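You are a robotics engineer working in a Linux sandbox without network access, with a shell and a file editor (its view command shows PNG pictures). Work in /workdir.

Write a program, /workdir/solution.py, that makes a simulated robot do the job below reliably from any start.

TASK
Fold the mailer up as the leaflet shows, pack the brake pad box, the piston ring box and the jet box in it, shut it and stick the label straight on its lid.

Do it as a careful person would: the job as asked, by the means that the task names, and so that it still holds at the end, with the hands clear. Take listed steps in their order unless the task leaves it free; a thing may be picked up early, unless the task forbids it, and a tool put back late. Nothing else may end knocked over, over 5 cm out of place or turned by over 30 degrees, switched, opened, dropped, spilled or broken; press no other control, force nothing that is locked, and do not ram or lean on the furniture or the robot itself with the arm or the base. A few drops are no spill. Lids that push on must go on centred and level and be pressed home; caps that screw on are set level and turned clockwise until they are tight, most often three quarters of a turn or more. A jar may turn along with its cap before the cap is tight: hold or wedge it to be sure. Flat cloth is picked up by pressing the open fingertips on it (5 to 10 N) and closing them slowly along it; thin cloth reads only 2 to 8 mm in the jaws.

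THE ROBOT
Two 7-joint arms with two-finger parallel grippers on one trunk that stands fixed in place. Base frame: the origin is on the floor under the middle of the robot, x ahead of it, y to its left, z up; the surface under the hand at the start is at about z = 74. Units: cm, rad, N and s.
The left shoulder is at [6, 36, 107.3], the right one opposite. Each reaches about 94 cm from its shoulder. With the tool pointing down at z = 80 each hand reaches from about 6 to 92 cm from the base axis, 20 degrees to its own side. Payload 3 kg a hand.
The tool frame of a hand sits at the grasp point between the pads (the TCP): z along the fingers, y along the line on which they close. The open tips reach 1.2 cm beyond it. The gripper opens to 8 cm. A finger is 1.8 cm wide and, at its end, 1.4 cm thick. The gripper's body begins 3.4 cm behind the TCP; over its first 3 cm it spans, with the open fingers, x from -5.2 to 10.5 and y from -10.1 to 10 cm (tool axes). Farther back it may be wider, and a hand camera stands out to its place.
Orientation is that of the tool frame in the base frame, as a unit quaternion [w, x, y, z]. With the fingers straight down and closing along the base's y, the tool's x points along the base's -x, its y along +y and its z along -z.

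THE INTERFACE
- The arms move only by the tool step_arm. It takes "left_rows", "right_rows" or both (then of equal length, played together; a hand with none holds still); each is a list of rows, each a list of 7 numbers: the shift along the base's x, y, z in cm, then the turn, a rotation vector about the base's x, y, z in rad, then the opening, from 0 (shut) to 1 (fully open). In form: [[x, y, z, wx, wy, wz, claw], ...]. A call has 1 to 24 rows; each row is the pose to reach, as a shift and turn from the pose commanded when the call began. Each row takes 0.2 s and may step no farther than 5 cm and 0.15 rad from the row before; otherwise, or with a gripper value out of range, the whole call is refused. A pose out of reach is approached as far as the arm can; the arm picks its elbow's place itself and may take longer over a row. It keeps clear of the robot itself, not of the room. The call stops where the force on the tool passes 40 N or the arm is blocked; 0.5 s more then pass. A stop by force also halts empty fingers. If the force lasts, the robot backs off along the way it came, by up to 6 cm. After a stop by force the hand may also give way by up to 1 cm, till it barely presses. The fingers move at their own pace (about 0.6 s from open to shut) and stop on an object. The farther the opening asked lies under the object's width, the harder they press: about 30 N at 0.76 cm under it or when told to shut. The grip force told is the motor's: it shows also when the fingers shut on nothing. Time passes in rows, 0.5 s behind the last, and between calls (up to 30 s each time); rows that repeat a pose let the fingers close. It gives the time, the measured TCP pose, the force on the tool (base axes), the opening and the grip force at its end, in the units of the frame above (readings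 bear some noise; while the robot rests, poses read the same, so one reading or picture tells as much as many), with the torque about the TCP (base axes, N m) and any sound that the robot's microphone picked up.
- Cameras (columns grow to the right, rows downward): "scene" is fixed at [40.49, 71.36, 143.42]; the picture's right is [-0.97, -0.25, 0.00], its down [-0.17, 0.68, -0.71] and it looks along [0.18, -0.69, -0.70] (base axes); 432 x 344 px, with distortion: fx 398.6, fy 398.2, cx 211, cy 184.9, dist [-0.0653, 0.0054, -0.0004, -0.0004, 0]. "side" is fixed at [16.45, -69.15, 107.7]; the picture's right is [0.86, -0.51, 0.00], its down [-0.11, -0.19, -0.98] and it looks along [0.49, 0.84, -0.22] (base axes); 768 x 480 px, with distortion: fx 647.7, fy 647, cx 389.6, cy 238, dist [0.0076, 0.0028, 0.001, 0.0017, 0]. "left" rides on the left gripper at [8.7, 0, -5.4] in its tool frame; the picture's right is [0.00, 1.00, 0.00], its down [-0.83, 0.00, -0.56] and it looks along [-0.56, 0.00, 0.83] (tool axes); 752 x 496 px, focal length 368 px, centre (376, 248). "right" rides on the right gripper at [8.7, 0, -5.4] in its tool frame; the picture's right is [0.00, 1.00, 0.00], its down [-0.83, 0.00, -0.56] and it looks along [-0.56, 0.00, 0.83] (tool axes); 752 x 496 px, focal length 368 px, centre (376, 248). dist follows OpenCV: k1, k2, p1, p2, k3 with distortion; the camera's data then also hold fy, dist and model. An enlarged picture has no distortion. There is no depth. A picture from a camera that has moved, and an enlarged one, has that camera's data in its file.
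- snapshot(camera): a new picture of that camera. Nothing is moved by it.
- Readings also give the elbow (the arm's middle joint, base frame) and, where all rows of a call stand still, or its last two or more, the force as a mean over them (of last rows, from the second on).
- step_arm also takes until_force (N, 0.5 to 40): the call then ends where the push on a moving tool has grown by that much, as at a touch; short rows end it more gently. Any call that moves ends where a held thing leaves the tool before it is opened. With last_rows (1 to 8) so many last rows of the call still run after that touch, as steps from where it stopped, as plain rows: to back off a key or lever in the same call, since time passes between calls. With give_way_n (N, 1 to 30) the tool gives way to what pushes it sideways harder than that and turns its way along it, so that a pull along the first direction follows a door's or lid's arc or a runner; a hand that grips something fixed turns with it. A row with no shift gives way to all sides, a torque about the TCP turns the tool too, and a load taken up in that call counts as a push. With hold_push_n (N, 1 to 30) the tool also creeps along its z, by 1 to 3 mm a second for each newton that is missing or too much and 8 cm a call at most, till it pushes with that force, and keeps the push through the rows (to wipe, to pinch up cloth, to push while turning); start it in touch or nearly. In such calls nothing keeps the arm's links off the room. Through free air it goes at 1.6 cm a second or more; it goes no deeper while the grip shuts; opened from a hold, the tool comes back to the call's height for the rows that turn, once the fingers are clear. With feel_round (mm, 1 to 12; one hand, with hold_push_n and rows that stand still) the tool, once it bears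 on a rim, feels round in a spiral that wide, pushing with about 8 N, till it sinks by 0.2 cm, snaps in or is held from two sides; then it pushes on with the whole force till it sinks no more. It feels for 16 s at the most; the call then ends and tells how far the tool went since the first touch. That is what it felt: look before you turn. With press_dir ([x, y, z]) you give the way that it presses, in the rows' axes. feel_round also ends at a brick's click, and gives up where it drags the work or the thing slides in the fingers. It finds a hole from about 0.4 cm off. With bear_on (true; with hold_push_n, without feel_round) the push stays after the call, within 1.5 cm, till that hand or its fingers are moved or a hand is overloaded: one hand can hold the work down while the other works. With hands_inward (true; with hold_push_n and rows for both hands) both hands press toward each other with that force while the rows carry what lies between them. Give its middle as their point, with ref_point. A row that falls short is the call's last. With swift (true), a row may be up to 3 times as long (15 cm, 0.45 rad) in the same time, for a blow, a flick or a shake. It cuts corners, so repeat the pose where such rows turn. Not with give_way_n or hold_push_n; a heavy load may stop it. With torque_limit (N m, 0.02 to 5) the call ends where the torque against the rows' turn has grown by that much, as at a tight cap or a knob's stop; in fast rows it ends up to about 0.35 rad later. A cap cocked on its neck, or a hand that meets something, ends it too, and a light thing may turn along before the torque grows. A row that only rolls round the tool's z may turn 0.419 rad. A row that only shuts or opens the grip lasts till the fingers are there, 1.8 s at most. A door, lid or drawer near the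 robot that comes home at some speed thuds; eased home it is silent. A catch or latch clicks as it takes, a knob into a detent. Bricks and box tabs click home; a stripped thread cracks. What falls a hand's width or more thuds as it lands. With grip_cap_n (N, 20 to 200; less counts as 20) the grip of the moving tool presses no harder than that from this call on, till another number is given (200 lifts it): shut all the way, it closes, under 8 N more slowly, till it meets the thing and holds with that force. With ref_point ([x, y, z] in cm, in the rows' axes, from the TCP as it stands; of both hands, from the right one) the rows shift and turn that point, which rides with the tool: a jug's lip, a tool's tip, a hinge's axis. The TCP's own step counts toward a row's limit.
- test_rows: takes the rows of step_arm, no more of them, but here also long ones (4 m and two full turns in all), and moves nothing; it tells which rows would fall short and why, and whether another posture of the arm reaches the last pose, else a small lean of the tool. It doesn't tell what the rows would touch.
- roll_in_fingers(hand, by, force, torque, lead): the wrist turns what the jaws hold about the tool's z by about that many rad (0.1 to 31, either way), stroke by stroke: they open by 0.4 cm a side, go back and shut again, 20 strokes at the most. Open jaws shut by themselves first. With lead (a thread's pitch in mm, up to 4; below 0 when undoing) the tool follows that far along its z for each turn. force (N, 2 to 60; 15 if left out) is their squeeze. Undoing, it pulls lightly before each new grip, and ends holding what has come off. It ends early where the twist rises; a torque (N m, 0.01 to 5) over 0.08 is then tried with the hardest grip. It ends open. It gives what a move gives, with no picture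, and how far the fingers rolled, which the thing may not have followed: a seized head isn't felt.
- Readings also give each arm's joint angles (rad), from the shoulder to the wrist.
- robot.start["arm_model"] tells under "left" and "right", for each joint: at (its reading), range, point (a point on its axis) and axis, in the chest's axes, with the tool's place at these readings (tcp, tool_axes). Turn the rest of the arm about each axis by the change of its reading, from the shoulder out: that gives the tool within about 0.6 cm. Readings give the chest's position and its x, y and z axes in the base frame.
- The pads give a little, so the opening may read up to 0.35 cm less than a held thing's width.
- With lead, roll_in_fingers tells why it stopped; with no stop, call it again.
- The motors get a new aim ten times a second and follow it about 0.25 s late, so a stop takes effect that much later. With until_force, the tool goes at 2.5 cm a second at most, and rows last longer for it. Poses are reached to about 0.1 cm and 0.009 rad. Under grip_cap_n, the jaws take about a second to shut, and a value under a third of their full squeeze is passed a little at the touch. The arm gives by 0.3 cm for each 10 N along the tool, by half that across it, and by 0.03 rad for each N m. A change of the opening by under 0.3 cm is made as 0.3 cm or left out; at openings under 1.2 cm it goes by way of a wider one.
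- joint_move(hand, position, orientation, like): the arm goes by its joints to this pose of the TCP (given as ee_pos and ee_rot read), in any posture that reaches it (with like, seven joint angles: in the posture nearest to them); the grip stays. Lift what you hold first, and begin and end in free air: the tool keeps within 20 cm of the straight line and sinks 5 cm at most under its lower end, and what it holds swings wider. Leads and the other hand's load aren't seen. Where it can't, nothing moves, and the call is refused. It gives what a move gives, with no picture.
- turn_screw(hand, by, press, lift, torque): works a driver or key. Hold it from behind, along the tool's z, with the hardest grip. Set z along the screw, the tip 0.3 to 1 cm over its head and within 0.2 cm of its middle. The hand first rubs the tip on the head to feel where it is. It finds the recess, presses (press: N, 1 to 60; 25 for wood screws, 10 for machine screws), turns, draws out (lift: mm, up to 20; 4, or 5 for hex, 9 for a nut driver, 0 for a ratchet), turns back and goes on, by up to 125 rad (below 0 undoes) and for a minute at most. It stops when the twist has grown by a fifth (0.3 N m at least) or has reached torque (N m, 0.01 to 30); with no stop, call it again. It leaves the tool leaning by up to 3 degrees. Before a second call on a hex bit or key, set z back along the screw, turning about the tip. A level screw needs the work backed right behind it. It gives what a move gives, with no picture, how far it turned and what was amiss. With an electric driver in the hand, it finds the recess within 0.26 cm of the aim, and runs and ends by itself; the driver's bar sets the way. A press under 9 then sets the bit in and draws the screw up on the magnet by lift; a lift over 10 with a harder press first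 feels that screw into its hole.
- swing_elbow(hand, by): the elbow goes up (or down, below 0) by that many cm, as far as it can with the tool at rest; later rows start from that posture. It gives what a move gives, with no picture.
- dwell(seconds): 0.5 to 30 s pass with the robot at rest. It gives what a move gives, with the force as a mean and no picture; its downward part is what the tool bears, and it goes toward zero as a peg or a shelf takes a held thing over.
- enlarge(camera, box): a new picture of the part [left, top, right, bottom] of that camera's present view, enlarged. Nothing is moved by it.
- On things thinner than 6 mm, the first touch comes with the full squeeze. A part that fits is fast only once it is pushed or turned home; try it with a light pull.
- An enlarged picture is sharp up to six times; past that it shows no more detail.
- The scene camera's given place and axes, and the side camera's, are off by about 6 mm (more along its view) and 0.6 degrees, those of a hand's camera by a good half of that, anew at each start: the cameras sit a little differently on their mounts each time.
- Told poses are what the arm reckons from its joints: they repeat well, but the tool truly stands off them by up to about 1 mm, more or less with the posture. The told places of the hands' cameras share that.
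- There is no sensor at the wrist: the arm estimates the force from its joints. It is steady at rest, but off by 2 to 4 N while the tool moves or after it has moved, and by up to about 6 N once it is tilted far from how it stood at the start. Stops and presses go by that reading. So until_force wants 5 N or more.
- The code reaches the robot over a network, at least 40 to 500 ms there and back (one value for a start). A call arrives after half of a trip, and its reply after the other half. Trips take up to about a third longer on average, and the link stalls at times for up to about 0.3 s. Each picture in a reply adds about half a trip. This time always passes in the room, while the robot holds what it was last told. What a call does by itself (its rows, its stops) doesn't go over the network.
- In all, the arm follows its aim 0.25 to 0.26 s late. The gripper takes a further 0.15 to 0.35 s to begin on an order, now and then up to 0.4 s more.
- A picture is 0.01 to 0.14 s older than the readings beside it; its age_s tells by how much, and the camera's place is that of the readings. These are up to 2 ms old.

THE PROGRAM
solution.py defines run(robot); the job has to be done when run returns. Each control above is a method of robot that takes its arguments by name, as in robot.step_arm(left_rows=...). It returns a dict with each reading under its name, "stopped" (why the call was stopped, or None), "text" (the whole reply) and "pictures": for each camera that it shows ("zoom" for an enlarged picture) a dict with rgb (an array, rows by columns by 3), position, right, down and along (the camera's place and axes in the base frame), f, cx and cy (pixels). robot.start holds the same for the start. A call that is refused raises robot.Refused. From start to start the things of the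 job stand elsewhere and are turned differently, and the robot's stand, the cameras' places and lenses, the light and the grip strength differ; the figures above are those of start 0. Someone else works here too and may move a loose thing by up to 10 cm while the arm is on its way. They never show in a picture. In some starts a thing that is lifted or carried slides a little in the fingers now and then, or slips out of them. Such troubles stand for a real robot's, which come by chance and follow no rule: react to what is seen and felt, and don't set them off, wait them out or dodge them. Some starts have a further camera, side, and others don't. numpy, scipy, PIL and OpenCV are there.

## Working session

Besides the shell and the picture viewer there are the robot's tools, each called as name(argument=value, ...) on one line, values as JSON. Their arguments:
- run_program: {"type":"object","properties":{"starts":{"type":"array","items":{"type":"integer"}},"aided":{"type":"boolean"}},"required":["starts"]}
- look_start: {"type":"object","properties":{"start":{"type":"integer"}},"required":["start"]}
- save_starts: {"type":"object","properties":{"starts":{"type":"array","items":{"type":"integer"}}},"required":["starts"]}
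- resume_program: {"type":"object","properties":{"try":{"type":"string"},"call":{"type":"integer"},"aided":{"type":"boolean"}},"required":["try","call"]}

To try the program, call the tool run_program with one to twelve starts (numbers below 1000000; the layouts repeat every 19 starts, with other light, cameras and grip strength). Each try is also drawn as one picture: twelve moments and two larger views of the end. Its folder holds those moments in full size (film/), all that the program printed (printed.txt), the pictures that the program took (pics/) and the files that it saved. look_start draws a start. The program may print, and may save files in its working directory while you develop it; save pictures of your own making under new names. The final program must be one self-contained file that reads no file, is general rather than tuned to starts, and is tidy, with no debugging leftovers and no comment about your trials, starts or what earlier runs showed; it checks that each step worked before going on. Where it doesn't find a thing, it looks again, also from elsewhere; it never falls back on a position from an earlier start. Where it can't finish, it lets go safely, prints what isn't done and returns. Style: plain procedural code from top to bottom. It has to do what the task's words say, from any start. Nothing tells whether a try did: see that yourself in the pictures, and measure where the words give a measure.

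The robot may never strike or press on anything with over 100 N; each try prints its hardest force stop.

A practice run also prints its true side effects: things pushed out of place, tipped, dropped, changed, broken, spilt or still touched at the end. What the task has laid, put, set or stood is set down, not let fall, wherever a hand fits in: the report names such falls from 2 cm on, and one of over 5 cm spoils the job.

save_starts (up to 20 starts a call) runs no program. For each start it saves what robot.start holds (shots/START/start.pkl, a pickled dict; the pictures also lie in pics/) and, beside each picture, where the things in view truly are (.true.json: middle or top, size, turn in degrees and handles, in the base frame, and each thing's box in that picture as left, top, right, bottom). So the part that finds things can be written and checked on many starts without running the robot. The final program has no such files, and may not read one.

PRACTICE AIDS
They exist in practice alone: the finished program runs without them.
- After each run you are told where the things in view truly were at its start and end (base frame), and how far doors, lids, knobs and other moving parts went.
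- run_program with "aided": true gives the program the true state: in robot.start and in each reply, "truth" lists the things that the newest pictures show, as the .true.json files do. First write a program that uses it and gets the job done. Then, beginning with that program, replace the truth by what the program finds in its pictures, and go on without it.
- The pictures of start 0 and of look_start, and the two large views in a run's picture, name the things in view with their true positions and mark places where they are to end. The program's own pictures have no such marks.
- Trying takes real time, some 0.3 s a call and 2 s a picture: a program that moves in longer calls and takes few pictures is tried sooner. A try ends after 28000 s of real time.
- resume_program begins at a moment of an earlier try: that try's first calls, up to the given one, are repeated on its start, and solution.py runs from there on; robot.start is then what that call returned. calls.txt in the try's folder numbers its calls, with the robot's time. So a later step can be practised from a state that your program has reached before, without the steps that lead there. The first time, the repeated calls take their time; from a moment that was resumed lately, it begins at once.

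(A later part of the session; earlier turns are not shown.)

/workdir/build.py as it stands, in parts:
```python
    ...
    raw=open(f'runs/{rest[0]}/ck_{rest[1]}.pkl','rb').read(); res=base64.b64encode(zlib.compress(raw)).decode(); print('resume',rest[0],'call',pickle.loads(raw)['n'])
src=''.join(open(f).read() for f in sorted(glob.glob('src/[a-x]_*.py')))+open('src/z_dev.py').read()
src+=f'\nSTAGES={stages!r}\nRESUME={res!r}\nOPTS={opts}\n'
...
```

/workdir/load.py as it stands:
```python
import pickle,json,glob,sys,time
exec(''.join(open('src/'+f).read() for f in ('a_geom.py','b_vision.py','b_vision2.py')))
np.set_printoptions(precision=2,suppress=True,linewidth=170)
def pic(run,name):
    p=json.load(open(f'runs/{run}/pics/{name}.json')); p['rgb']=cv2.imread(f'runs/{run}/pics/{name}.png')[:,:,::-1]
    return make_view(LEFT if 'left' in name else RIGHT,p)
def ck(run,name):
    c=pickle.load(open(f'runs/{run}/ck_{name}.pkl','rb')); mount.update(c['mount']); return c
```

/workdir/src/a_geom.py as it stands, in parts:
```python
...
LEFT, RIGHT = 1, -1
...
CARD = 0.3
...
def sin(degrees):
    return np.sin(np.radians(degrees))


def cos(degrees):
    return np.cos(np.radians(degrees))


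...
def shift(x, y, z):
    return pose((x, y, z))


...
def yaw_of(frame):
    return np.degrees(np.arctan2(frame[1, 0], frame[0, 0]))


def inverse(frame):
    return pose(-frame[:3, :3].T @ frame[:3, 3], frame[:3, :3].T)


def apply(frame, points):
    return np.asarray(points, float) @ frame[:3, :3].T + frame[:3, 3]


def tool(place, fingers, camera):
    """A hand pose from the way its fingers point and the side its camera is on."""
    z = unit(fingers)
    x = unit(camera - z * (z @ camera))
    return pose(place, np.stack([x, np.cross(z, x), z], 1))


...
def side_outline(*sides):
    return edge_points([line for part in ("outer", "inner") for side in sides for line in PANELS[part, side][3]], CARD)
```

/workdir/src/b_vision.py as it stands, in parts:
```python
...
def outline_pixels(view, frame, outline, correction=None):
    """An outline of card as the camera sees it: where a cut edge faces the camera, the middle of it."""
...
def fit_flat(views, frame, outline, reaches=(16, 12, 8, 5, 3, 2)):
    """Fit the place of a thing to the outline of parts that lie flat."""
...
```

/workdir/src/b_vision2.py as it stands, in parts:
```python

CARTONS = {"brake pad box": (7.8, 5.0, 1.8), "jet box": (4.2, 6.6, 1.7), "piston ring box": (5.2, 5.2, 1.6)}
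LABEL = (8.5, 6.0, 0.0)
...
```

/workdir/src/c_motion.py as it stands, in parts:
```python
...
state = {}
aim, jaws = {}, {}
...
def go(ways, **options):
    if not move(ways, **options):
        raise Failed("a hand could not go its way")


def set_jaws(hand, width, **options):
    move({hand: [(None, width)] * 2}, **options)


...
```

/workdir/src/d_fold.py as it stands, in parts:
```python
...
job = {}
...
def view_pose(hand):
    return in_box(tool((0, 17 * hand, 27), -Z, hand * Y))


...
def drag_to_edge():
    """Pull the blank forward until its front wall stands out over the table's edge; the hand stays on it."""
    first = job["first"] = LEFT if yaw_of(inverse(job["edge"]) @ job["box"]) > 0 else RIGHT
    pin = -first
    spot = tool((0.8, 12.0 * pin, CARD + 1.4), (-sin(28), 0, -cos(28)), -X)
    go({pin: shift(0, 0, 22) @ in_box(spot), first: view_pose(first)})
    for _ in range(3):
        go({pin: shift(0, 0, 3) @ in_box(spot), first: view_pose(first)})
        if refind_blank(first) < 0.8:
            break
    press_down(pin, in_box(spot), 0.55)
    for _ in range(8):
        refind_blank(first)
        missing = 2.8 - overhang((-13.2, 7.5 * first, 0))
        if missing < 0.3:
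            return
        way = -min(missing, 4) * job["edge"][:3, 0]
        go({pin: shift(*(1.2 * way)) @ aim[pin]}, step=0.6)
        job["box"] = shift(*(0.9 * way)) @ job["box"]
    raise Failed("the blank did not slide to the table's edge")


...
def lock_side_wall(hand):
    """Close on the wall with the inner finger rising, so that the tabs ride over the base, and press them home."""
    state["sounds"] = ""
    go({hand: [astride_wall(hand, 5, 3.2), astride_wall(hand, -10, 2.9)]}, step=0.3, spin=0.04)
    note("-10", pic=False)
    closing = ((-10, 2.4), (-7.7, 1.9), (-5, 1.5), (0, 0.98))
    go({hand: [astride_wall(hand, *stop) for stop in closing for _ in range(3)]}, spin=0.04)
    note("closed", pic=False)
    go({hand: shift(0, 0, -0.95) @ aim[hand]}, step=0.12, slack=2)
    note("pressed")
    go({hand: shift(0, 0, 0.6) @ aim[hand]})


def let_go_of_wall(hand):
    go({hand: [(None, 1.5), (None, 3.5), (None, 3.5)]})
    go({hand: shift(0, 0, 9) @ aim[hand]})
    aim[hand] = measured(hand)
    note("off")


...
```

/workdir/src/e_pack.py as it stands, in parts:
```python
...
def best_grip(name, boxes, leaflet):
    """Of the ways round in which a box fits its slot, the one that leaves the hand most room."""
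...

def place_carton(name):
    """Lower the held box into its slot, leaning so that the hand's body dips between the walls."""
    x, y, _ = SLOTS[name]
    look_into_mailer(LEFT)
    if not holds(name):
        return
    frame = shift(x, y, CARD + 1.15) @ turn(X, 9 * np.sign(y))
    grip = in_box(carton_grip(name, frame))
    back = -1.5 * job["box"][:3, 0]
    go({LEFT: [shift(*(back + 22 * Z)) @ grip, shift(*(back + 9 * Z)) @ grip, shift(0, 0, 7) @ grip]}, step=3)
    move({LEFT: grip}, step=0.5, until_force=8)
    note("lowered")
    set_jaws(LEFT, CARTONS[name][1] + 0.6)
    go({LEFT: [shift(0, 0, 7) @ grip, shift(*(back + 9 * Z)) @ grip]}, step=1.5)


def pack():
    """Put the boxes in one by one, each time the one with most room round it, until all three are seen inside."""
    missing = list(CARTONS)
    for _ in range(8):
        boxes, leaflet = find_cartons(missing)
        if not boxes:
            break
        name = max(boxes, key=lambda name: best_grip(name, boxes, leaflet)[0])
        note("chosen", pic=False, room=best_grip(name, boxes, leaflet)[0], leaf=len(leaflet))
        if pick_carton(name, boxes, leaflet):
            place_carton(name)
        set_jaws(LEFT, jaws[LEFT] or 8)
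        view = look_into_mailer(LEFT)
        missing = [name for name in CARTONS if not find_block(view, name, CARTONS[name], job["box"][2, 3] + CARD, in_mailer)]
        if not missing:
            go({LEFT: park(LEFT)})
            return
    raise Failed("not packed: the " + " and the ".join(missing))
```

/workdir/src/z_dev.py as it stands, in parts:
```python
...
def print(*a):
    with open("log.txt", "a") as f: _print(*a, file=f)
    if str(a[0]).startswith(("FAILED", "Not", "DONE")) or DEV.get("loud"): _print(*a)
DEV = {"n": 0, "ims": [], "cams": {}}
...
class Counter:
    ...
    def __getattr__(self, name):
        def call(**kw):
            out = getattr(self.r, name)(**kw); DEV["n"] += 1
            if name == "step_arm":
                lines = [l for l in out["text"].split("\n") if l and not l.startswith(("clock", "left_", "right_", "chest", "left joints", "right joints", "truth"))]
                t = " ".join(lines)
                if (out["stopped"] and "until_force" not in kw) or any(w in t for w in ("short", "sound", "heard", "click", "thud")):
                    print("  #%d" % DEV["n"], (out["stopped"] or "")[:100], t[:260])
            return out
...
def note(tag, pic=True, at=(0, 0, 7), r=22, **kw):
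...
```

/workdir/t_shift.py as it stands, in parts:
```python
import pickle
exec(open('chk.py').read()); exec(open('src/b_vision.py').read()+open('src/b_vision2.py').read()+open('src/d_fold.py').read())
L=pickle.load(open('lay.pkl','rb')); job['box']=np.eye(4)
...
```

View /workdir/v/m.jpg

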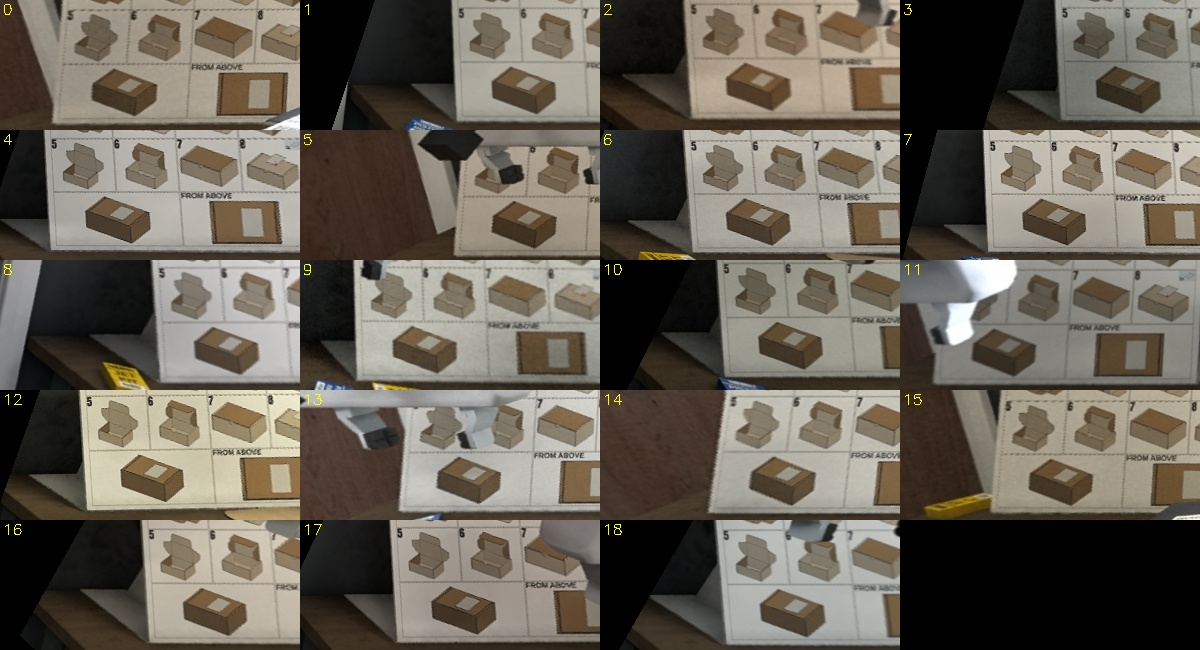

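```bash
cd /workdir && python3 - <<'E'
exec(open('load.py').read())
c=ck('049_start0','183'); v=pic('049_start0','220_left'); B=c['job']['box']
F,sh=fit_flat([v],B,side_outline(LEFT)); print(apply(inverse(B),F[:3,3]),sh)
for reaches in ((8,5,3,2),(5,3,2),(12,8,5,3,2)):
    G,sh=fit_flat([v],B,side_outline(LEFT),reaches); print(reaches,apply(inverse(B),G[:3,3]),sh)
im=cv2.resize(v['rgb'][:,:,::-1].astype(np.uint8),None,fx=2,fy=2,interpolation=cv2.INTER_CUBIC)
for fr,col in ((B,(0,255,0)),(F,(0,0,255))):
    for p in outline_pixels(v,fr,side_outline(LEFT))[0]: cv2.circle(im,tuple((p*2+.5).astype(int)),1,col,-1)
cv2.imwrite('v/m.jpg',im[100:700,400:1150])
E
```

```text
[-0.1   0.71  0.  ] 0.875
(8, 5, 3, 2) [-0.12 -0.1   0.  ] 1.0
(5, 3, 2) [-0.12 -0.1   0.  ] 1.0
(12, 8, 5, 3, 2) [-0.13 -0.1   0.  ] 1.0
```

View /workdir/v/m.jpg

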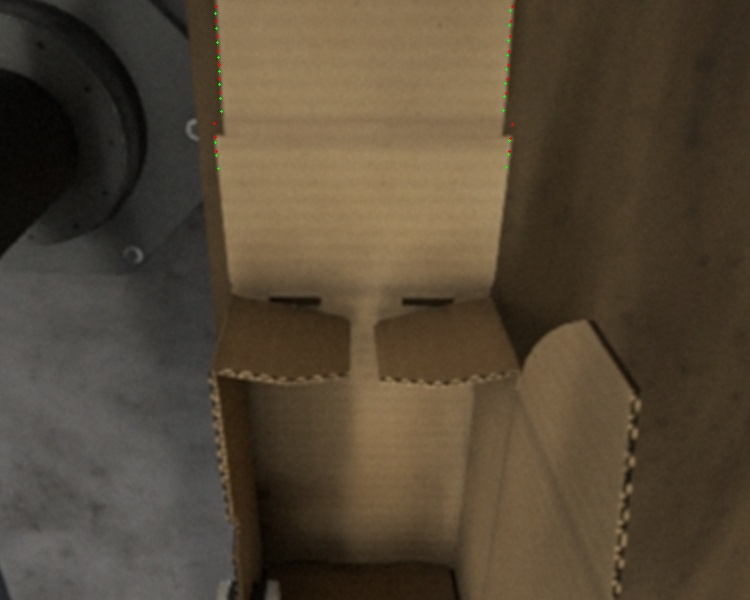

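```bash
cd /workdir && python3 - <<'E'
def sub(f,a,b):
    s=open(f).read(); assert s.count(a)==1,(f,a,s.count(a)); open(f,'w').write(s.replace(a,b))
d='src/d_fold.py'
sub(d,'tool((0, 17 * hand, 27), -Z, hand * Y)','tool((0, 19.5 * hand, 27), -Z, hand * Y)')
sub(d,'''    first = job["first"] = LEFT if yaw_of(inverse(job["edge"]) @ job["box"]) > 0 else RIGHT
    pin = -first
    spot = tool((0.8, 12.0 * pin, CARD + 1.4), (-sin(28), 0, -cos(28)), -X)
''','''    first = job["first"] = LEFT if job["box"][1, 3] > 0 else RIGHT
    pin = -first
    nearer = max(0, pin * yaw_of(inverse(job["edge"]) @ job["box"]))
    spot = tool((0.8 + 0.13 * nearer, 12.0 * pin, CARD + 1.4), (-sin(28), 0, -cos(28)), -X)
''')
sub(d,'''    note("pressed")
''','''    note("pressed", pic=False, clicks=state["sounds"].count("click"))
''')
sub(d,'''    note("off")''','''    note("off", clicks=state["sounds"].count("click"))''')
e='src/e_pack.py'
sub(e,'''def place_carton(name):
    """Lower the held box into its slot, leaning so that the hand's body dips between the walls."""
''','''def place_carton(name, push):
    """Lower the held box into its slot, leaning so that the hand's body dips between the walls, and push it back."""
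''')
sub(e,'''    note("lowered")
    set_jaws(LEFT, CARTONS[name][1] + 0.6)
    go({LEFT: [shift(0, 0, 7) @ grip, shift(*(back + 9 * Z)) @ grip]}, step=1.5)
''','''    go({LEFT: shift(*(push * job["box"][:3, 0])) @ aim[LEFT]}, step=0.2)
    note("lowered")
    set_jaws(LEFT, CARTONS[name][1] + 0.6)
    go({LEFT: [shift(0, 0, 7) @ aim[LEFT], shift(*(back + 9 * Z)) @ grip]}, step=1.5)
''')
sub(e,'''    """Put the boxes in one by one, each time the one with most room round it, until all three are seen inside."""''','''    """Put the boxes in one by one, in their order where there is room to grip them, until all are seen inside."""''')
sub(e,'''        name = max(boxes, key=lambda name: best_grip(name, boxes, leaflet)[0])
''','''        name = max((name for name in CARTONS if name in boxes), key=lambda name: min(0.1, best_grip(name, boxes, leaflet)[0]))
''')
sub(e,'''            place_carton(name)
''','''            place_carton(name, 0.9 if missing == ["jet box"] else 0)
''')
sub('src/b_vision2.py','''CARTONS = {"brake pad box": (7.8, 5.0, 1.8), "jet box": (4.2, 6.6, 1.7), "piston ring box": (5.2, 5.2, 1.6)}''','''CARTONS = {"brake pad box": (7.8, 5.0, 1.8), "piston ring box": (5.2, 5.2, 1.6), "jet box": (4.2, 6.6, 1.7)}''')
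z='src/z_dev.py'
sub(z,'''print("  #%d" % DEV["n"], (out["stopped"] or "")[:100], t[:260])''','''print("  #%d" % DEV["n"], (out["stopped"] or "")[:70], t.replace(out["stopped"] or "@", "").replace("; the commanded pose is now the measured one", "")[:200])''')
E
python3 build.py ".." "{'cam':'scene','boxes':True}"
```

```text
(no output)
```

run_program(starts=[22,28,30,34,35,36,20,27], aided=true)

```text
start 22: the program ran to its end; ended at 39 s after 37 calls; force stops 0; side effects: parcel is still touched; parcel left side is still touched; parcel left roll is still touched; parcel left inner is still touched; picture: runs/051_start22/film.png
truly, at the start (base frame, cm): mailer middle [48.6, -11.9, 74.1], turned -72.0 degrees; brake pad box middle [54.6, 18.9, 74.9], turned -107.0 degrees; mailer inside top [49.0, -11.7, 74.3], turned -72.0 degrees; piston ring box middle [74.1, 15.2, 74.8], turned 80.0 degrees; jet box middle [64.2, 17.4, 74.8], turned 9.0 degrees; label middle [60.6, -40.9, 81.5], turned -61.0 degrees; label feeder middle [64.2, -38.9, 77.7], turned -61.0 degrees; mailer right inner wall middle [55.3, -31.9, 74.1], turned to -0.0 degrees (shut 90.0, open 0.0); mailer right wall top middle [54.1, -28.3, 74.2], turned to -0.0 degrees (shut 90.0, open 0.0); mailer right outer wall middle [52.8, -24.6, 74.1], turned to 0.0 degrees (shut 90.0, open 0.0); mailer right back ear middle [61.6, -20.5, 74.2], turned to 0.0 degrees (shut 90.0, open 0.0); mailer right front ear middle [43.4, -26.5, 74.1], turned to -0.0 degrees (shut 90.0, open 0.0); mailer left lid wing middle [63.3, 5.0, 74.2], turned to 0.0 degrees (shut 90.0, open 0.0); washed float bowl middle [58.0, -55.5, 75.8], turned -90.0 degrees; mailer right lid wing middle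 [70.5, -16.6, 74.2], turned to 0.0 degrees (shut 90.0, open 0.0); washed carburettor body middle [45.6, -55.5, 78.1], turned -90.0 degrees
truly, at the end (base frame, cm): mailer middle [42.0, -12.1, 74.1], turned -66.0 degrees; brake pad box middle [54.6, 18.9, 74.9], turned -107.0 degrees; mailer inside top [42.4, -11.9, 74.3], turned -66.0 degrees; piston ring box middle [74.1, 15.2, 74.8], turned 80.0 degrees; jet box middle [64.2, 17.4, 74.8], turned 9.0 degrees; label middle [60.6, -40.9, 81.5], turned -61.0 degrees; mailer left outer wall middle [36.6, 0.2, 74.1], turned to -0.0 degrees (shut 90.0, open 0.0); mailer left wall top middle [35.1, 3.8, 74.1], turned to -0.0 degrees (shut 90.0, open 0.0); mailer left back ear middle [45.8, 3.0, 74.2], turned to 0.0 degrees (shut 90.0, open 0.0); mailer left inner wall middle [33.5, 7.3, 74.1], turned to 0.0 degrees (shut 90.0, open 0.0); mailer left front ear middle [28.3, -4.7, 74.2], turned to 0.0 degrees (shut 90.0, open 0.0); mailer back wall middle [50.9, -8.1, 74.1], turned to -0.0 degrees (shut 90.0, open 0.0); mailer left lid wing middle [55.1, 6.1, 74.2], turned to 0.0 degrees (shut 90.0, open 0.0); mailer front wall middle [33.2, -16.0, 74.2], turned to 0.0 degrees (shut 90.0, open 0.0); mailer right front ear middle [38.2, -27.1, 74.2], turned to 0.0 degrees (shut 90.0, open 0.0); mailer right outer wall middle [47.5, -24.3, 74.1], turned to -0.0 degrees (shut 90.0, open 0.0)
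truly, parts that move: mailer right inner wall turns from 90 (shut) to 0 (open) degrees: -0 at the start, -0 to -0 on the way, -0 at the end; mailer right wall top turns from 90 (shut) to 0 (open) degrees: -0 at the start, -0 to -0 on the way, -0 at the end; mailer right outer wall turns from 90 (shut) to 0 (open) degrees: 0 at the start, 0 to 0 on the way, -0 at the end; mailer right back ear turns from 90 (shut) to 0 (open) degrees: 0 at the start, 0 to 0 on the way, 0 at the end; mailer right front ear turns from 90 (shut) to 0 (open) degrees: -0 at the start, -0 to -0 on the way, 0 at the end; mailer left lid wing turns from 90 (shut) to 0 (open) degrees: 0 at the start, 0 to 0 on the way, 0 at the end; mailer right lid wing turns from 90 (shut) to 0 (open) degrees: 0 at the start, 0 to 0 on the way, 0 at the end; mailer front wall turns from 90 (shut) to 0 (open) degrees: 0 at the start, 0 to 0 on the way, 0 at the end
FAILED in take_front_wall a hand could not go its way [691, 543]

start 28: the program ran to its end; ended at 53 s after 34 calls; force stops 0; side effects: parcel is still touched; parcel right side is still touched; parcel right roll is still touched; picture: runs/051_start28/film.png
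truly, at the start (base frame, cm): mailer middle [36.4, 14.7, 74.1], turned -100.0 degrees; brake pad box middle [54.9, 31.2, 74.9], turned -80.0 degrees; mailer inside top [36.8, 14.6, 74.3], turned -100.0 degrees; piston ring box middle [70.5, 35.0, 74.8], turned 149.0 degrees; jet box middle [69.9, 25.4, 74.8], turned 162.0 degrees; label middle [53.0, -18.6, 81.5], turned -111.0 degrees; mailer right lid wing middle [53.4, 0.2, 74.1], turned to 0.0 degrees (shut 90.0, open 0.0); mailer left inner wall middle [40.1, 35.5, 74.1], turned to 0.0 degrees (shut 90.0, open 0.0); mailer right back ear middle [43.7, 1.0, 74.1], turned to 0.0 degrees (shut 90.0, open 0.0); mailer left back ear middle [48.0, 25.1, 74.1], turned to 0.0 degrees (shut 90.0, open 0.0); mailer left wall top middle [39.4, 31.7, 74.1], turned to 0.0 degrees (shut 90.0, open 0.0); mailer left outer wall middle [38.8, 27.9, 74.1], turned to 0.0 degrees (shut 90.0, open 0.0); mailer lid middle [55.4, 11.4, 74.1], turned to -0.0 degrees (shut 90.0, open 0.0); label feeder middle [56.7, -20.0, 77.7], turned -111.0 degrees; mailer left lid wing middle [57.4, 22.6, 74.1], turned to 0.0 degrees (shut 90.0, open 0.0); mailer back wall middle [46.0, 13.0, 74.1], turned to -0.0 degrees (shut 90.0, open 0.0)
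truly, at the end (base frame, cm): mailer middle [34.2, 14.9, 74.1], turned -102.0 degrees; brake pad box middle [54.9, 31.2, 74.9], turned -80.0 degrees; mailer inside top [34.6, 14.8, 74.3], turned -102.0 degrees; piston ring box middle [70.5, 35.0, 74.8], turned 149.0 degrees; jet box middle [69.9, 25.4, 74.8], turned 162.0 degrees; label middle [53.0, -18.6, 81.5], turned -111.0 degrees; mailer right outer wall middle [31.5, 1.8, 74.1], turned to -0.0 degrees (shut 90.0, open 0.0); mailer right wall top middle [30.8, -2.1, 74.1], turned to 0.0 degrees (shut 90.0, open 0.0); mailer right back ear middle [41.1, 1.0, 74.2], turned to 0.0 degrees (shut 90.0, open 0.0); mailer right inner wall middle [30.0, -5.8, 74.2], turned to -0.0 degrees (shut 90.0, open 0.0); mailer right front ear middle [22.4, 4.8, 74.2], turned to 0.0 degrees (shut 90.0, open 0.0); mailer back wall middle [43.8, 12.9, 74.1], turned to -0.0 degrees (shut 90.0, open 0.0); mailer front wall middle [24.8, 16.8, 74.2], turned to 0.0 degrees (shut 90.0, open 0.0); mailer right lid wing middle [50.8, -0.1, 74.2], turned to 0.0 degrees (shut 90.0, open 0.0); mailer lid middle [53.1, 11.0, 74.2], turned to 0.0 degrees (shut 90.0, open 0.0); mailer left outer wall middle [36.9, 28.0, 74.2], turned to 0.0 degrees (shut 90.0, open 0.0)
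truly, parts that move: mailer right lid wing turns from 90 (shut) to 0 (open) degrees: 0 at the start, 0 to 0 on the way, 0 at the end; mailer left inner wall turns from 90 (shut) to 0 (open) degrees: 0 at the start, 0 to 0 on the way, 0 at the end; mailer right back ear turns from 90 (shut) to 0 (open) degrees: 0 at the start, 0 to 0 on the way, 0 at the end; mailer left back ear turns from 90 (shut) to 0 (open) degrees: 0 at the start, 0 to 0 on the way, 0 at the end; mailer left wall top turns from 90 (shut) to 0 (open) degrees: 0 at the start, 0 to 0 on the way, 0 at the end; mailer left outer wall turns from 90 (shut) to 0 (open) degrees: 0 at the start, 0 to 0 on the way, 0 at the end; mailer lid turns from 90 (shut) to 0 (open) degrees: -0 at the start, -0 to -0 on the way, 0 at the end; mailer left lid wing turns from 90 (shut) to 0 (open) degrees: 0 at the start, 0 to 0 on the way, 0 at the end
FAILED in take_front_wall a hand could not go its way [691, 543]

start 30: the program ran to its end; ended at 29 s after 33 calls; force stops 0; side effects: none; picture: runs/051_start30/film.png
truly, at the start (base frame, cm): mailer middle [41.0, 7.0, 74.1], turned -99.0 degrees; brake pad box middle [53.4, 37.1, 74.9], turned 31.0 degrees; mailer inside top [41.4, 7.0, 74.3], turned -99.0 degrees; piston ring box middle [64.3, 39.6, 74.8], turned 86.0 degrees; jet box middle [67.1, 29.5, 74.8], turned 60.0 degrees; label middle [53.5, -20.7, 81.5], turned -75.0 degrees; mailer lid middle [60.0, 4.0, 74.1], turned to -0.0 degrees (shut 90.0, open 0.0); mailer right lid wing middle [58.2, -7.2, 74.1], turned to 0.0 degrees (shut 90.0, open 0.0); mailer leaflet middle [82.6, 12.0, 88.5], turned -90.0 degrees; mailer tuck flap middle [69.1, 2.6, 74.1], turned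 to -0.0 degrees (shut 90.0, open 0.0); label feeder middle [57.5, -19.7, 77.7], turned -75.0 degrees; mailer back wall middle [50.6, 5.5, 74.1], turned to -0.0 degrees (shut 90.0, open 0.0); mailer right back ear middle [48.5, -6.6, 74.1], turned to 0.0 degrees (shut 90.0, open 0.0); mailer left inner wall middle [44.3, 27.9, 74.1], turned to 0.0 degrees (shut 90.0, open 0.0); mailer left lid wing middle [61.8, 15.2, 74.1], turned to 0.0 degrees (shut 90.0, open 0.0); mailer left wall top middle [43.7, 24.1, 74.1], turned to 0.0 degrees (shut 90.0, open 0.0)
truly, at the end (base frame, cm): mailer middle [41.0, 7.0, 74.1], turned -99.0 degrees; brake pad box middle [53.4, 37.1, 74.9], turned 31.0 degrees; mailer inside top [41.4, 7.0, 74.3], turned -99.0 degrees; piston ring box middle [64.3, 39.6, 74.8], turned 86.0 degrees; jet box middle [67.1, 29.5, 74.8], turned 60.0 degrees; label middle [53.5, -20.7, 81.5], turned -75.0 degrees; label feeder middle [57.5, -19.7, 77.7], turned -75.0 degrees; washed float bowl middle [48.0, -35.5, 75.8], turned -90.0 degrees; mailer right inner wall middle [37.7, -13.8, 74.1], turned to 0.0 degrees (shut 90.0, open 0.0); green bowl gasket middle [59.5, -35.5, 75.6], turned -90.0 degrees; mailer right back ear middle [48.5, -6.6, 74.1], turned to 0.0 degrees (shut 90.0, open 0.0); mailer left wall top middle [43.7, 24.1, 74.1], turned to 0.0 degrees (shut 90.0, open 0.0); mailer left outer wall middle [43.1, 20.3, 74.1], turned to 0.0 degrees (shut 90.0, open 0.0); mailer left inner wall middle [44.3, 27.9, 74.1], turned to 0.0 degrees (shut 90.0, open 0.0); gasket rest middle [59.5, -35.5, 74.7], turned -90.0 degrees; washed carburettor body middle [35.6, -35.5, 78.1], turned -90.0 degrees
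truly, parts that move: mailer lid turns from 90 (shut) to 0 (open) degrees: -0 at the start, -0 to -0 on the way, -0 at the end; mailer right lid wing turns from 90 (shut) to 0 (open) degrees: 0 at the start, 0 to 0 on the way, 0 at the end; mailer tuck flap turns from 90 (shut) to 0 (open) degrees: -0 at the start, -0 to -0 on the way, -0 at the end; mailer back wall turns from 90 (shut) to 0 (open) degrees: -0 at the start, -0 to -0 on the way, -0 at the end; mailer right back ear turns from 90 (shut) to 0 (open) degrees: 0 at the start, 0 to 0 on the way, 0 at the end; mailer left inner wall turns from 90 (shut) to 0 (open) degrees: 0 at the start, 0 to 0 on the way, 0 at the end; mailer left lid wing turns from 90 (shut) to 0 (open) degrees: 0 at the start, 0 to 0 on the way, 0 at the end; mailer left wall top turns from 90 (shut) to 0 (open) degrees: 0 at the start, 0 to 0 on the way, 0 at the end
FAILED in locate_label the label was not found [590]

start 34: the program ran to its end; ended at 41 s after 40 calls; force stops 0; side effects: parcel is still touched; parcel right roll is still touched; parcel right inner is still touched; picture: runs/051_start34/film.png
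truly, at the start (base frame, cm): mailer middle [43.2, 6.8, 74.1], turned -109.0 degrees; brake pad box middle [60.4, 23.3, 74.9], turned -96.0 degrees; mailer inside top [43.6, 6.7, 74.3], turned -109.0 degrees; piston ring box middle [70.8, 23.2, 74.8], turned -87.0 degrees; jet box middle [82.4, 29.2, 74.8], turned 73.0 degrees; label middle [60.0, -25.7, 81.5], turned -76.0 degrees; mailer right back ear middle [48.3, -7.9, 74.1], turned to 0.0 degrees (shut 90.0, open 0.0); mailer right lid wing middle [57.8, -10.2, 74.1], turned to 0.0 degrees (shut 90.0, open 0.0); label feeder middle [63.9, -24.7, 77.7], turned -76.0 degrees; mailer back wall middle [52.4, 3.7, 74.1], turned to -0.0 degrees (shut 90.0, open 0.0); mailer right outer wall middle [38.9, -5.9, 74.1], turned to 0.0 degrees (shut 90.0, open 0.0); mailer lid middle [61.4, 0.6, 74.1], turned to -0.0 degrees (shut 90.0, open 0.0); mailer right wall top middle [37.7, -9.6, 74.1], turned to 0.0 degrees (shut 90.0, open 0.0); mailer right inner wall middle [36.4, -13.2, 74.1], turned to 0.0 degrees (shut 90.0, open 0.0); mailer tuck flap middle [70.1, -2.3, 74.1], turned to -0.0 degrees (shut 90.0, open 0.0); mailer left inner wall middle [50.0, 26.8, 74.1], turned to 0.0 degrees (shut 90.0, open 0.0)
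truly, at the end (base frame, cm): mailer middle [36.9, 7.1, 74.1], turned -114.0 degrees; brake pad box middle [60.4, 23.3, 74.9], turned -96.0 degrees; mailer inside top [37.2, 6.9, 74.3], turned -114.0 degrees; piston ring box middle [70.8, 23.2, 74.8], turned -87.0 degrees; jet box middle [82.4, 29.2, 74.8], turned 73.0 degrees; label middle [60.0, -25.7, 81.5], turned -76.0 degrees; mailer right outer wall middle [31.3, -5.1, 74.1], turned to -0.0 degrees (shut 90.0, open 0.0); mailer right wall top middle [29.7, -8.6, 74.1], turned to -0.0 degrees (shut 90.0, open 0.0); mailer right back ear middle [40.5, -8.0, 74.2], turned to 0.0 degrees (shut 90.0, open 0.0); mailer right inner wall middle [28.1, -12.1, 74.1], turned to 0.0 degrees (shut 90.0, open 0.0); mailer right front ear middle [23.1, -0.1, 74.2], turned to 0.0 degrees (shut 90.0, open 0.0); mailer back wall middle [45.7, 3.1, 74.2], turned to -0.0 degrees (shut 90.0, open 0.0); mailer front wall middle [28.1, 11.1, 74.2], turned to 0.0 degrees (shut 90.0, open 0.0); mailer right lid wing middle [49.7, -11.2, 74.2], turned to 0.0 degrees (shut 90.0, open 0.0); mailer left front ear middle [33.2, 22.2, 74.2], turned to 0.0 degrees (shut 90.0, open 0.0); mailer left outer wall middle [42.4, 19.3, 74.2], turned to -0.0 degrees (shut 90.0, open 0.0)
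truly, parts that move: mailer right back ear turns from 90 (shut) to 0 (open) degrees: 0 at the start, 0 to 0 on the way, 0 at the end; mailer right lid wing turns from 90 (shut) to 0 (open) degrees: 0 at the start, 0 to 0 on the way, 0 at the end; mailer back wall turns from 90 (shut) to 0 (open) degrees: -0 at the start, -0 to -0 on the way, -0 at the end; mailer right outer wall turns from 90 (shut) to 0 (open) degrees: 0 at the start, 0 to 0 on the way, -0 at the end; mailer lid turns from 90 (shut) to 0 (open) degrees: -0 at the start, -0 to -0 on the way, 0 at the end; mailer right wall top turns from 90 (shut) to 0 (open) degrees: 0 at the start, 0 to 0.1 on the way, -0 at the end; mailer right inner wall turns from 90 (shut) to 0 (open) degrees: 0 at the start, 0 to 0 on the way, 0 at the end; mailer tuck flap turns from 90 (shut) to 0 (open) degrees: -0 at the start, -0 to -0 on the way, -0 at the end
FAILED in take_front_wall a hand could not go its way [691, 543]

start 35: the program ran to its end; ended at 35 s after 33 calls; force stops 0; side effects: none; picture: runs/051_start35/film.png
truly, at the start (base frame, cm): mailer middle [40.5, -6.9, 74.1], turned -99.0 degrees; brake pad box middle [57.3, 16.9, 74.9], turned 71.0 degrees; mailer inside top [40.9, -7.0, 74.3], turned -99.0 degrees; piston ring box middle [68.6, 14.4, 74.8], turned 147.0 degrees; jet box middle [60.0, 8.4, 74.8], turned -85.0 degrees; label middle [56.4, -37.9, 81.5], turned -70.0 degrees; mailer left inner wall middle [43.7, 13.9, 74.1], turned to 0.0 degrees (shut 90.0, open 0.0); mailer left back ear middle [51.8, 3.7, 74.1], turned to 0.0 degrees (shut 90.0, open 0.0); mailer left wall top middle [43.1, 10.2, 74.1], turned to 0.0 degrees (shut 90.0, open 0.0);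 mailer right back ear middle [48.1, -20.5, 74.1], turned to 0.0 degrees (shut 90.0, open 0.0); mailer left lid wing middle [61.3, 1.4, 74.1], turned to 0.0 degrees (shut 90.0, open 0.0); mailer right inner wall middle [37.3, -27.8, 74.1], turned to 0.0 degrees (shut 90.0, open 0.0); label feeder middle [60.2, -36.5, 77.7], turned -70.0 degrees; mailer right wall top middle [37.9, -24.0, 74.1], turned to 0.0 degrees (shut 90.0, open 0.0); mailer left outer wall middle [42.5, 6.3, 74.1], turned to 0.0 degrees (shut 90.0, open 0.0); mailer right outer wall middle [38.5, -20.2, 74.1], turned to 0.0 degrees (shut 90.0, open 0.0)
truly, at the end (base frame, cm): mailer middle [40.5, -6.9, 74.1], turned -99.0 degrees; brake pad box middle [57.3, 16.9, 74.9], turned 71.0 degrees; mailer inside top [40.9, -7.0, 74.3], turned -99.0 degrees; piston ring box middle [68.6, 14.4, 74.8], turned 147.0 degrees; jet box middle [60.0, 8.4, 74.8], turned -85.0 degrees; label middle [56.4, -37.9, 81.5], turned -70.0 degrees; label feeder middle [60.2, -36.5, 77.7], turned -70.0 degrees; washed float bowl middle [48.0, -55.5, 75.8], turned -90.0 degrees; green bowl gasket middle [59.5, -55.5, 75.6], turned -90.0 degrees; gasket rest middle [59.5, -55.5, 74.7], turned -90.0 degrees; mailer left inner wall middle [43.7, 13.9, 74.1], turned to 0.0 degrees (shut 90.0, open 0.0); mailer right lid wing middle [57.8, -21.1, 74.1], turned to 0.0 degrees (shut 90.0, open 0.0); mailer right inner wall middle [37.3, -27.8, 74.1], turned to 0.0 degrees (shut 90.0, open 0.0); mailer right back ear middle [48.1, -20.5, 74.1], turned to 0.0 degrees (shut 90.0, open 0.0); washed carburettor body middle [35.6, -55.5, 78.1], turned -90.0 degrees; mailer left wall top middle [43.1, 10.2, 74.1], turned to 0.0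 degrees (shut 90.0, open 0.0)
truly, parts that move: mailer left inner wall turns from 90 (shut) to 0 (open) degrees: 0 at the start, 0 to 0 on the way, 0 at the end; mailer left back ear turns from 90 (shut) to 0 (open) degrees: 0 at the start, 0 to 0 on the way, 0 at the end; mailer left wall top turns from 90 (shut) to 0 (open) degrees: 0 at the start, 0 to 0 on the way, 0 at the end; mailer right back ear turns from 90 (shut) to 0 (open) degrees: 0 at the start, 0 to 0 on the way, 0 at the end; mailer left lid wing turns from 90 (shut) to 0 (open) degrees: 0 at the start, 0 to 0 on the way, 0 at the end; mailer right inner wall turns from 90 (shut) to 0 (open) degrees: 0 at the start, 0 to 0 on the way, 0 at the end; mailer right wall top turns from 90 (shut) to 0 (open) degrees: 0 at the start, 0 to 0 on the way, 0 at the end; mailer left outer wall turns from 90 (shut) to 0 (open) degrees: 0 at the start, 0 to 0 on the way, 0 at the end
FAILED in locate_label the label was not found [590]

start 36: the program ran to its end; ended at 49 s after 37 calls; force stops 0; side effects: parcel is still touched; parcel left side is still touched; parcel left roll is still touched; picture: runs/051_start36/film.png
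truly, at the start (base frame, cm): mailer middle [41.1, -2.2, 74.1], turned -86.0 degrees; brake pad box middle [52.9, 29.2, 74.9], turned -86.0 degrees; mailer inside top [41.5, -2.2, 74.3], turned -86.0 degrees; piston ring box middle [67.9, 18.8, 74.8], turned -25.0 degrees; jet box middle [53.3, 22.0, 74.8], turned -87.0 degrees; label middle [58.8, -26.2, 81.5], turned -108.0 degrees; label feeder middle [62.6, -27.4, 77.7], turned -108.0 degrees; mailer right lid wing middle [61.1, -12.4, 74.1], turned to 0.0 degrees (shut 90.0, open 0.0); green bowl gasket middle [59.5, -45.5, 75.6], turned -90.0 degrees; mailer right back ear middle [51.4, -13.9, 74.1], turned to 0.0 degrees (shut 90.0, open 0.0); gasket rest middle [59.5, -45.5, 74.7], turned -90.0 degrees; mailer right inner wall middle [42.4, -23.3, 74.1], turned to 0.0 degrees (shut 90.0, open 0.0); mailer right wall top middle [42.2, -19.5, 74.1], turned to 0.0 degrees (shut 90.0, open 0.0); washed float bowl middle [48.0, -45.5, 75.8], turned -90.0 degrees; mailer right outer wall middle [41.9, -15.6, 74.1], turned to 0.0 degrees (shut 90.0, open 0.0); mailer lid middle [60.3, -1.1, 74.1], turned to -0.0 degrees (shut 90.0, open 0.0)
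truly, at the end (base frame, cm): mailer middle [34.8, -2.5, 74.1], turned -82.0 degrees; brake pad box middle [52.9, 29.2, 74.9], turned -86.0 degrees; mailer inside top [35.2, -2.4, 74.3], turned -82.0 degrees; piston ring box middle [67.9, 18.8, 74.8], turned -25.0 degrees; jet box middle [53.3, 22.0, 74.8], turned -87.0 degrees; label middle [58.8, -26.2, 81.5], turned -108.0 degrees; mailer left outer wall middle [32.9, 10.8, 74.1], turned to -0.0 degrees (shut 90.0, open 0.0); mailer left wall top middle [32.3, 14.6, 74.1], turned to 0.0 degrees (shut 90.0, open 0.0); mailer left inner wall middle [31.8, 18.4, 74.2], turned to -0.0 degrees (shut 90.0, open 0.0); mailer left back ear middle [42.5, 11.1, 74.2], turned to 0.0 degrees (shut 90.0, open 0.0); mailer left front ear middle [23.6, 8.3, 74.2], turned to 0.0 degrees (shut 90.0, open 0.0); mailer back wall middle [44.5, -1.1, 74.1], turned to 0.0 degrees (shut 90.0, open 0.0); mailer front wall middle [25.3, -3.9, 74.2], turned to 0.0 degrees (shut 90.0, open 0.0); mailer left lid wing middle [52.3, 11.6, 74.2], turned to 0.0 degrees (shut 90.0, open 0.0); mailer right front ear middle [27.2, -16.0, 74.2], turned to 0.0 degrees (shut 90.0, open 0.0); mailer right outer wall middle [36.8, -15.7, 74.2], turned to 0.0 degrees (shut 90.0, open 0.0)
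truly, parts that move: mailer right lid wing turns from 90 (shut) to 0 (open) degrees: 0 at the start, 0 to 0 on the way, 0 at the end; mailer right back ear turns from 90 (shut) to 0 (open) degrees: 0 at the start, 0 to 0 on the way, 0 at the end; mailer right inner wall turns from 90 (shut) to 0 (open) degrees: 0 at the start, 0 to 0 on the way, 0 at the end; mailer right wall top turns from 90 (shut) to 0 (open) degrees: 0 at the start, 0 to 0 on the way, 0 at the end; mailer right outer wall turns from 90 (shut) to 0 (open) degrees: 0 at the start, 0 to 0 on the way, 0 at the end; mailer lid turns from 90 (shut) to 0 (open) degrees: -0 at the start, -0 to -0 on the way, 0 at the end; mailer left inner wall turns from 90 (shut) to 0 (open) degrees: 0 at the start, 0 to 0 on the way, -0 at the end; mailer left wall top turns from 90 (shut) to 0 (open) degrees: 0 at the start, 0 to 0 on the way, 0 at the end
FAILED in take_front_wall a hand could not go its way [691, 543]

start 20: the program ran to its end; ended at 410 s after 173 calls; force stops 1, the hardest at 101 N; side effects: parcel back is still touched; parcel left dust is still touched; parcel left back ear is still touched; parcel right inner is still touched; picture: runs/051_start20/film.png
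truly, at the start (base frame, cm): mailer middle [47.1, -10.3, 74.1], turned -109.0 degrees; brake pad box middle [66.4, 17.9, 74.9], turned 38.0 degrees; mailer inside top [47.5, -10.5, 74.3], turned -109.0 degrees; piston ring box middle [81.3, 20.3, 74.8], turned -135.0 degrees; jet box middle [65.6, 5.8, 74.8], turned -105.0 degrees; label middle [64.3, -38.9, 81.5], turned -89.0 degrees; mailer right back ear middle [52.2, -25.1, 74.1], turned to 0.0 degrees (shut 90.0, open 0.0); mailer back wall middle [56.3, -13.5, 74.1], turned to -0.0 degrees (shut 90.0, open 0.0); mailer right outer wall middle [42.8, -23.0, 74.1], turned to 0.0 degrees (shut 90.0, open 0.0); mailer right wall top middle [41.5, -26.7, 74.1], turned to 0.0 degrees (shut 90.0, open 0.0); mailer right lid wing middle [61.7, -27.4, 74.1], turned to 0.0 degrees (shut 90.0, open 0.0); mailer lid middle [65.3, -16.6, 74.1], turned to -0.0 degrees (shut 90.0, open 0.0); mailer right inner wall middle [40.3, -30.3, 74.1], turned to 0.0 degrees (shut 90.0, open 0.0); mailer right front ear middle [34.1, -18.8, 74.1], turned to -0.0 degrees (shut 90.0, open 0.0); mailer front wall middle [38.0, -7.2, 74.1], turned to 0.0 degrees (shut 90.0, open 0.0); mailer left back ear middle [60.2, -1.9, 74.1], turned to 0.0 degrees (shut 90.0, open 0.0)
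truly, at the end (base frame, cm): mailer middle [43.8, -6.8, 74.2], turned -88.0 degrees; brake pad box middle [66.4, 17.9, 74.9], turned 38.0 degrees; mailer inside top [44.2, -6.8, 74.3], turned -88.0 degrees; piston ring box middle [81.3, 20.3, 74.8], turned -135.0 degrees; jet box middle [65.6, 5.8, 74.8], turned -105.0 degrees; label middle [64.3, -38.9, 81.5], turned -89.0 degrees; mailer left back ear middle [49.4, 0.2, 77.6], turned to 172.0 degrees (shut 90.0, open 0.0); mailer right front ear middle [40.5, -16.4, 77.7], turned to 89.8 degrees (shut 90.0, open 0.0); mailer right inner wall middle [44.2, -17.6, 81.0], turned to 70.5 degrees (shut 90.0, open 0.0); mailer left outer wall middle [43.3, 6.6, 74.2], turned to 0.2 degrees (shut 90.0, open 0.0); mailer back wall middle [50.1, -6.6, 77.7], turned to 87.8 degrees (shut 90.0, open 0.0); mailer front wall middle [37.4, -7.0, 77.7], turned to 86.2 degrees (shut 90.0, open 0.0); mailer left front ear middle [39.8, 2.3, 77.8], turned to 96.0 degrees (shut 90.0, open 0.0); mailer left lid wing middle [51.0, 4.8, 87.2], turned to -6.1 degrees (shut 90.0, open 0.0); mailer right wall top middle [44.3, -21.1, 80.0], turned to 48.2 degrees (shut 90.0, open 0.0); mailer right outer wall middle [44.2, -18.9, 76.9], turned to 50.5 degrees (shut 90.0, open 0.0)
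truly, parts that move: mailer right back ear turns from 90 (shut) to 0 (open) degrees: 0 at the start, -0.1 to 172 on the way, 89.2 at the end; mailer back wall turns from 90 (shut) to 0 (open) degrees: -0 at the start, -0.1 to 136.4 on the way, 87.8 at the end; mailer right outer wall turns from 90 (shut) to 0 (open) degrees: 0 at the start, -2 to 90.5 on the way, 50.5 at the end; mailer right wall top turns from 90 (shut) to 0 (open) degrees: 0 at the start, -0.3 to 98.4 on the way, 48.2 at the end; mailer right lid wing turns from 90 (shut) to 0 (open) degrees: 0 at the start, -5 to 0.6 on the way, -1.2 at the end; mailer lid turns from 90 (shut) to 0 (open) degrees: -0 at the start, -7.7 to 1.1 on the way, -6.8 at the end; mailer right inner wall turns from 90 (shut) to 0 (open) degrees: 0 at the start, -0.2 to 113.3 on the way, 70.5 at the end; mailer right front ear turns from 90 (shut) to 0 (open) degrees: -0 at the start, -37.4 to 172 on the way, 89.8 at the end
FAILED in hold_front_wall(RIGHT) a hand could not go its way [955, 543]

start 27: the program ran to its end; ended at 64 s after 45 calls; force stops 0; side effects: parcel front is still touched; parcel flap is still touched; picture: runs/051_start27/film.png
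truly, at the start (base frame, cm): mailer middle [45.6, -2.4, 74.1], turned -100.0 degrees; brake pad box middle [70.9, 18.4, 74.9], turned -85.0 degrees; mailer inside top [45.9, -2.5, 74.3], turned -100.0 degrees; piston ring box middle [78.8, 4.8, 74.8], turned 106.0 degrees; jet box middle [85.3, 19.2, 74.8], turned -116.0 degrees; label middle [68.5, -32.7, 81.5], turned -121.0 degrees; mailer right lid wing middle [62.6, -16.9, 74.1], turned to 0.0 degrees (shut 90.0, open 0.0); mailer right back ear middle [52.9, -16.1, 74.1], turned to 0.0 degrees (shut 90.0, open 0.0); mailer lid middle [64.5, -5.7, 74.1], turned to -0.0 degrees (shut 90.0, open 0.0); mailer back wall middle [55.1, -4.0, 74.1], turned to -0.0 degrees (shut 90.0, open 0.0); mailer right outer wall middle [43.3, -15.6, 74.1], turned to 0.0 degrees (shut 90.0, open 0.0); label feeder middle [72.0, -34.8, 77.7], turned -121.0 degrees; mailer right wall top middle [42.6, -19.4, 74.1], turned to 0.0 degrees (shut 90.0, open 0.0); mailer right inner wall middle [41.9, -23.2, 74.1], turned to 0.0 degrees (shut 90.0, open 0.0); mailer tuck flap middle [73.6, -7.3, 74.1], turned to -0.0 degrees (shut 90.0, open 0.0); mailer left inner wall middle [49.2, 18.4, 74.1], turned to 0.0 degrees (shut 90.0, open 0.0)
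truly, at the end (base frame, cm): mailer middle [35.3, -1.3, 78.7], turned -90.0 degrees; brake pad box middle [70.9, 18.4, 74.9], turned -85.0 degrees; mailer inside top [35.7, -1.3, 78.7], turned -90.0 degrees; piston ring box middle [79.3, 5.9, 74.8], turned 102.0 degrees; jet box middle [85.3, 19.2, 74.8], turned -116.0 degrees; label middle [68.5, -32.7, 81.5], turned -121.0 degrees; mailer tuck flap middle [62.8, -1.1, 74.2], turned to 0.0 degrees (shut 90.0, open 0.0); mailer front wall middle [30.4, -1.4, 85.1], turned to 69.4 degrees (shut 90.0, open 0.0); mailer right front ear middle [30.5, -13.6, 85.0], turned to -0.0 degrees (shut 90.0, open 0.0); mailer left lid wing middle [53.6, 10.2, 74.2], turned to 1.3 degrees (shut 90.0, open 0.0); mailer lid middle [53.6, -1.2, 74.2], turned to 13.3 degrees (shut 90.0, open 0.0); mailer right outer wall middle [35.4, -14.7, 78.7], turned to 0.1 degrees (shut 90.0, open 0.0); mailer right wall top middle [35.5, -18.6, 78.7], turned to -0.1 degrees (shut 90.0, open 0.0); mailer right inner wall middle [35.5, -22.4, 78.7], turned to -0.1 degrees (shut 90.0, open 0.0); mailer left front ear middle [30.3, 10.9, 85.0], turned to 1.3 degrees (shut 90.0, open 0.0); mailer back wall middle [44.2, -1.3, 75.0], turned to 15.2 degrees (shut 90.0, open 0.0)
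truly, parts that move: mailer right lid wing turns from 90 (shut) to 0 (open) degrees: 0 at the start, 0 to 0 on the way, 0 at the end; mailer right back ear turns from 90 (shut) to 0 (open) degrees: 0 at the start, 0 to 0.1 on the way, 0.1 at the end; mailer lid turns from 90 (shut) to 0 (open) degrees: -0 at the start, -0 to 13.3 on the way, 13.3 at the end; mailer back wall turns from 90 (shut) to 0 (open) degrees: -0 at the start, -0 to 15.2 on the way, 15.2 at the end; mailer right outer wall turns from 90 (shut) to 0 (open) degrees: 0 at the start, 0 to 0.1 on the way, 0.1 at the end; mailer right wall top turns from 90 (shut) to 0 (open) degrees: 0 at the start, -0.1 to 0 on the way, -0.1 at the end; mailer right inner wall turns from 90 (shut) to 0 (open) degrees: 0 at the start, -0.1 to 0 on the way, -0.1 at the end; mailer tuck flap turns from 90 (shut) to 0 (open) degrees: -0 at the start, -0 to -0 on the way, 0 at the end
FAILED in crease_back_wall a hand could not go its way [720, 543]
```

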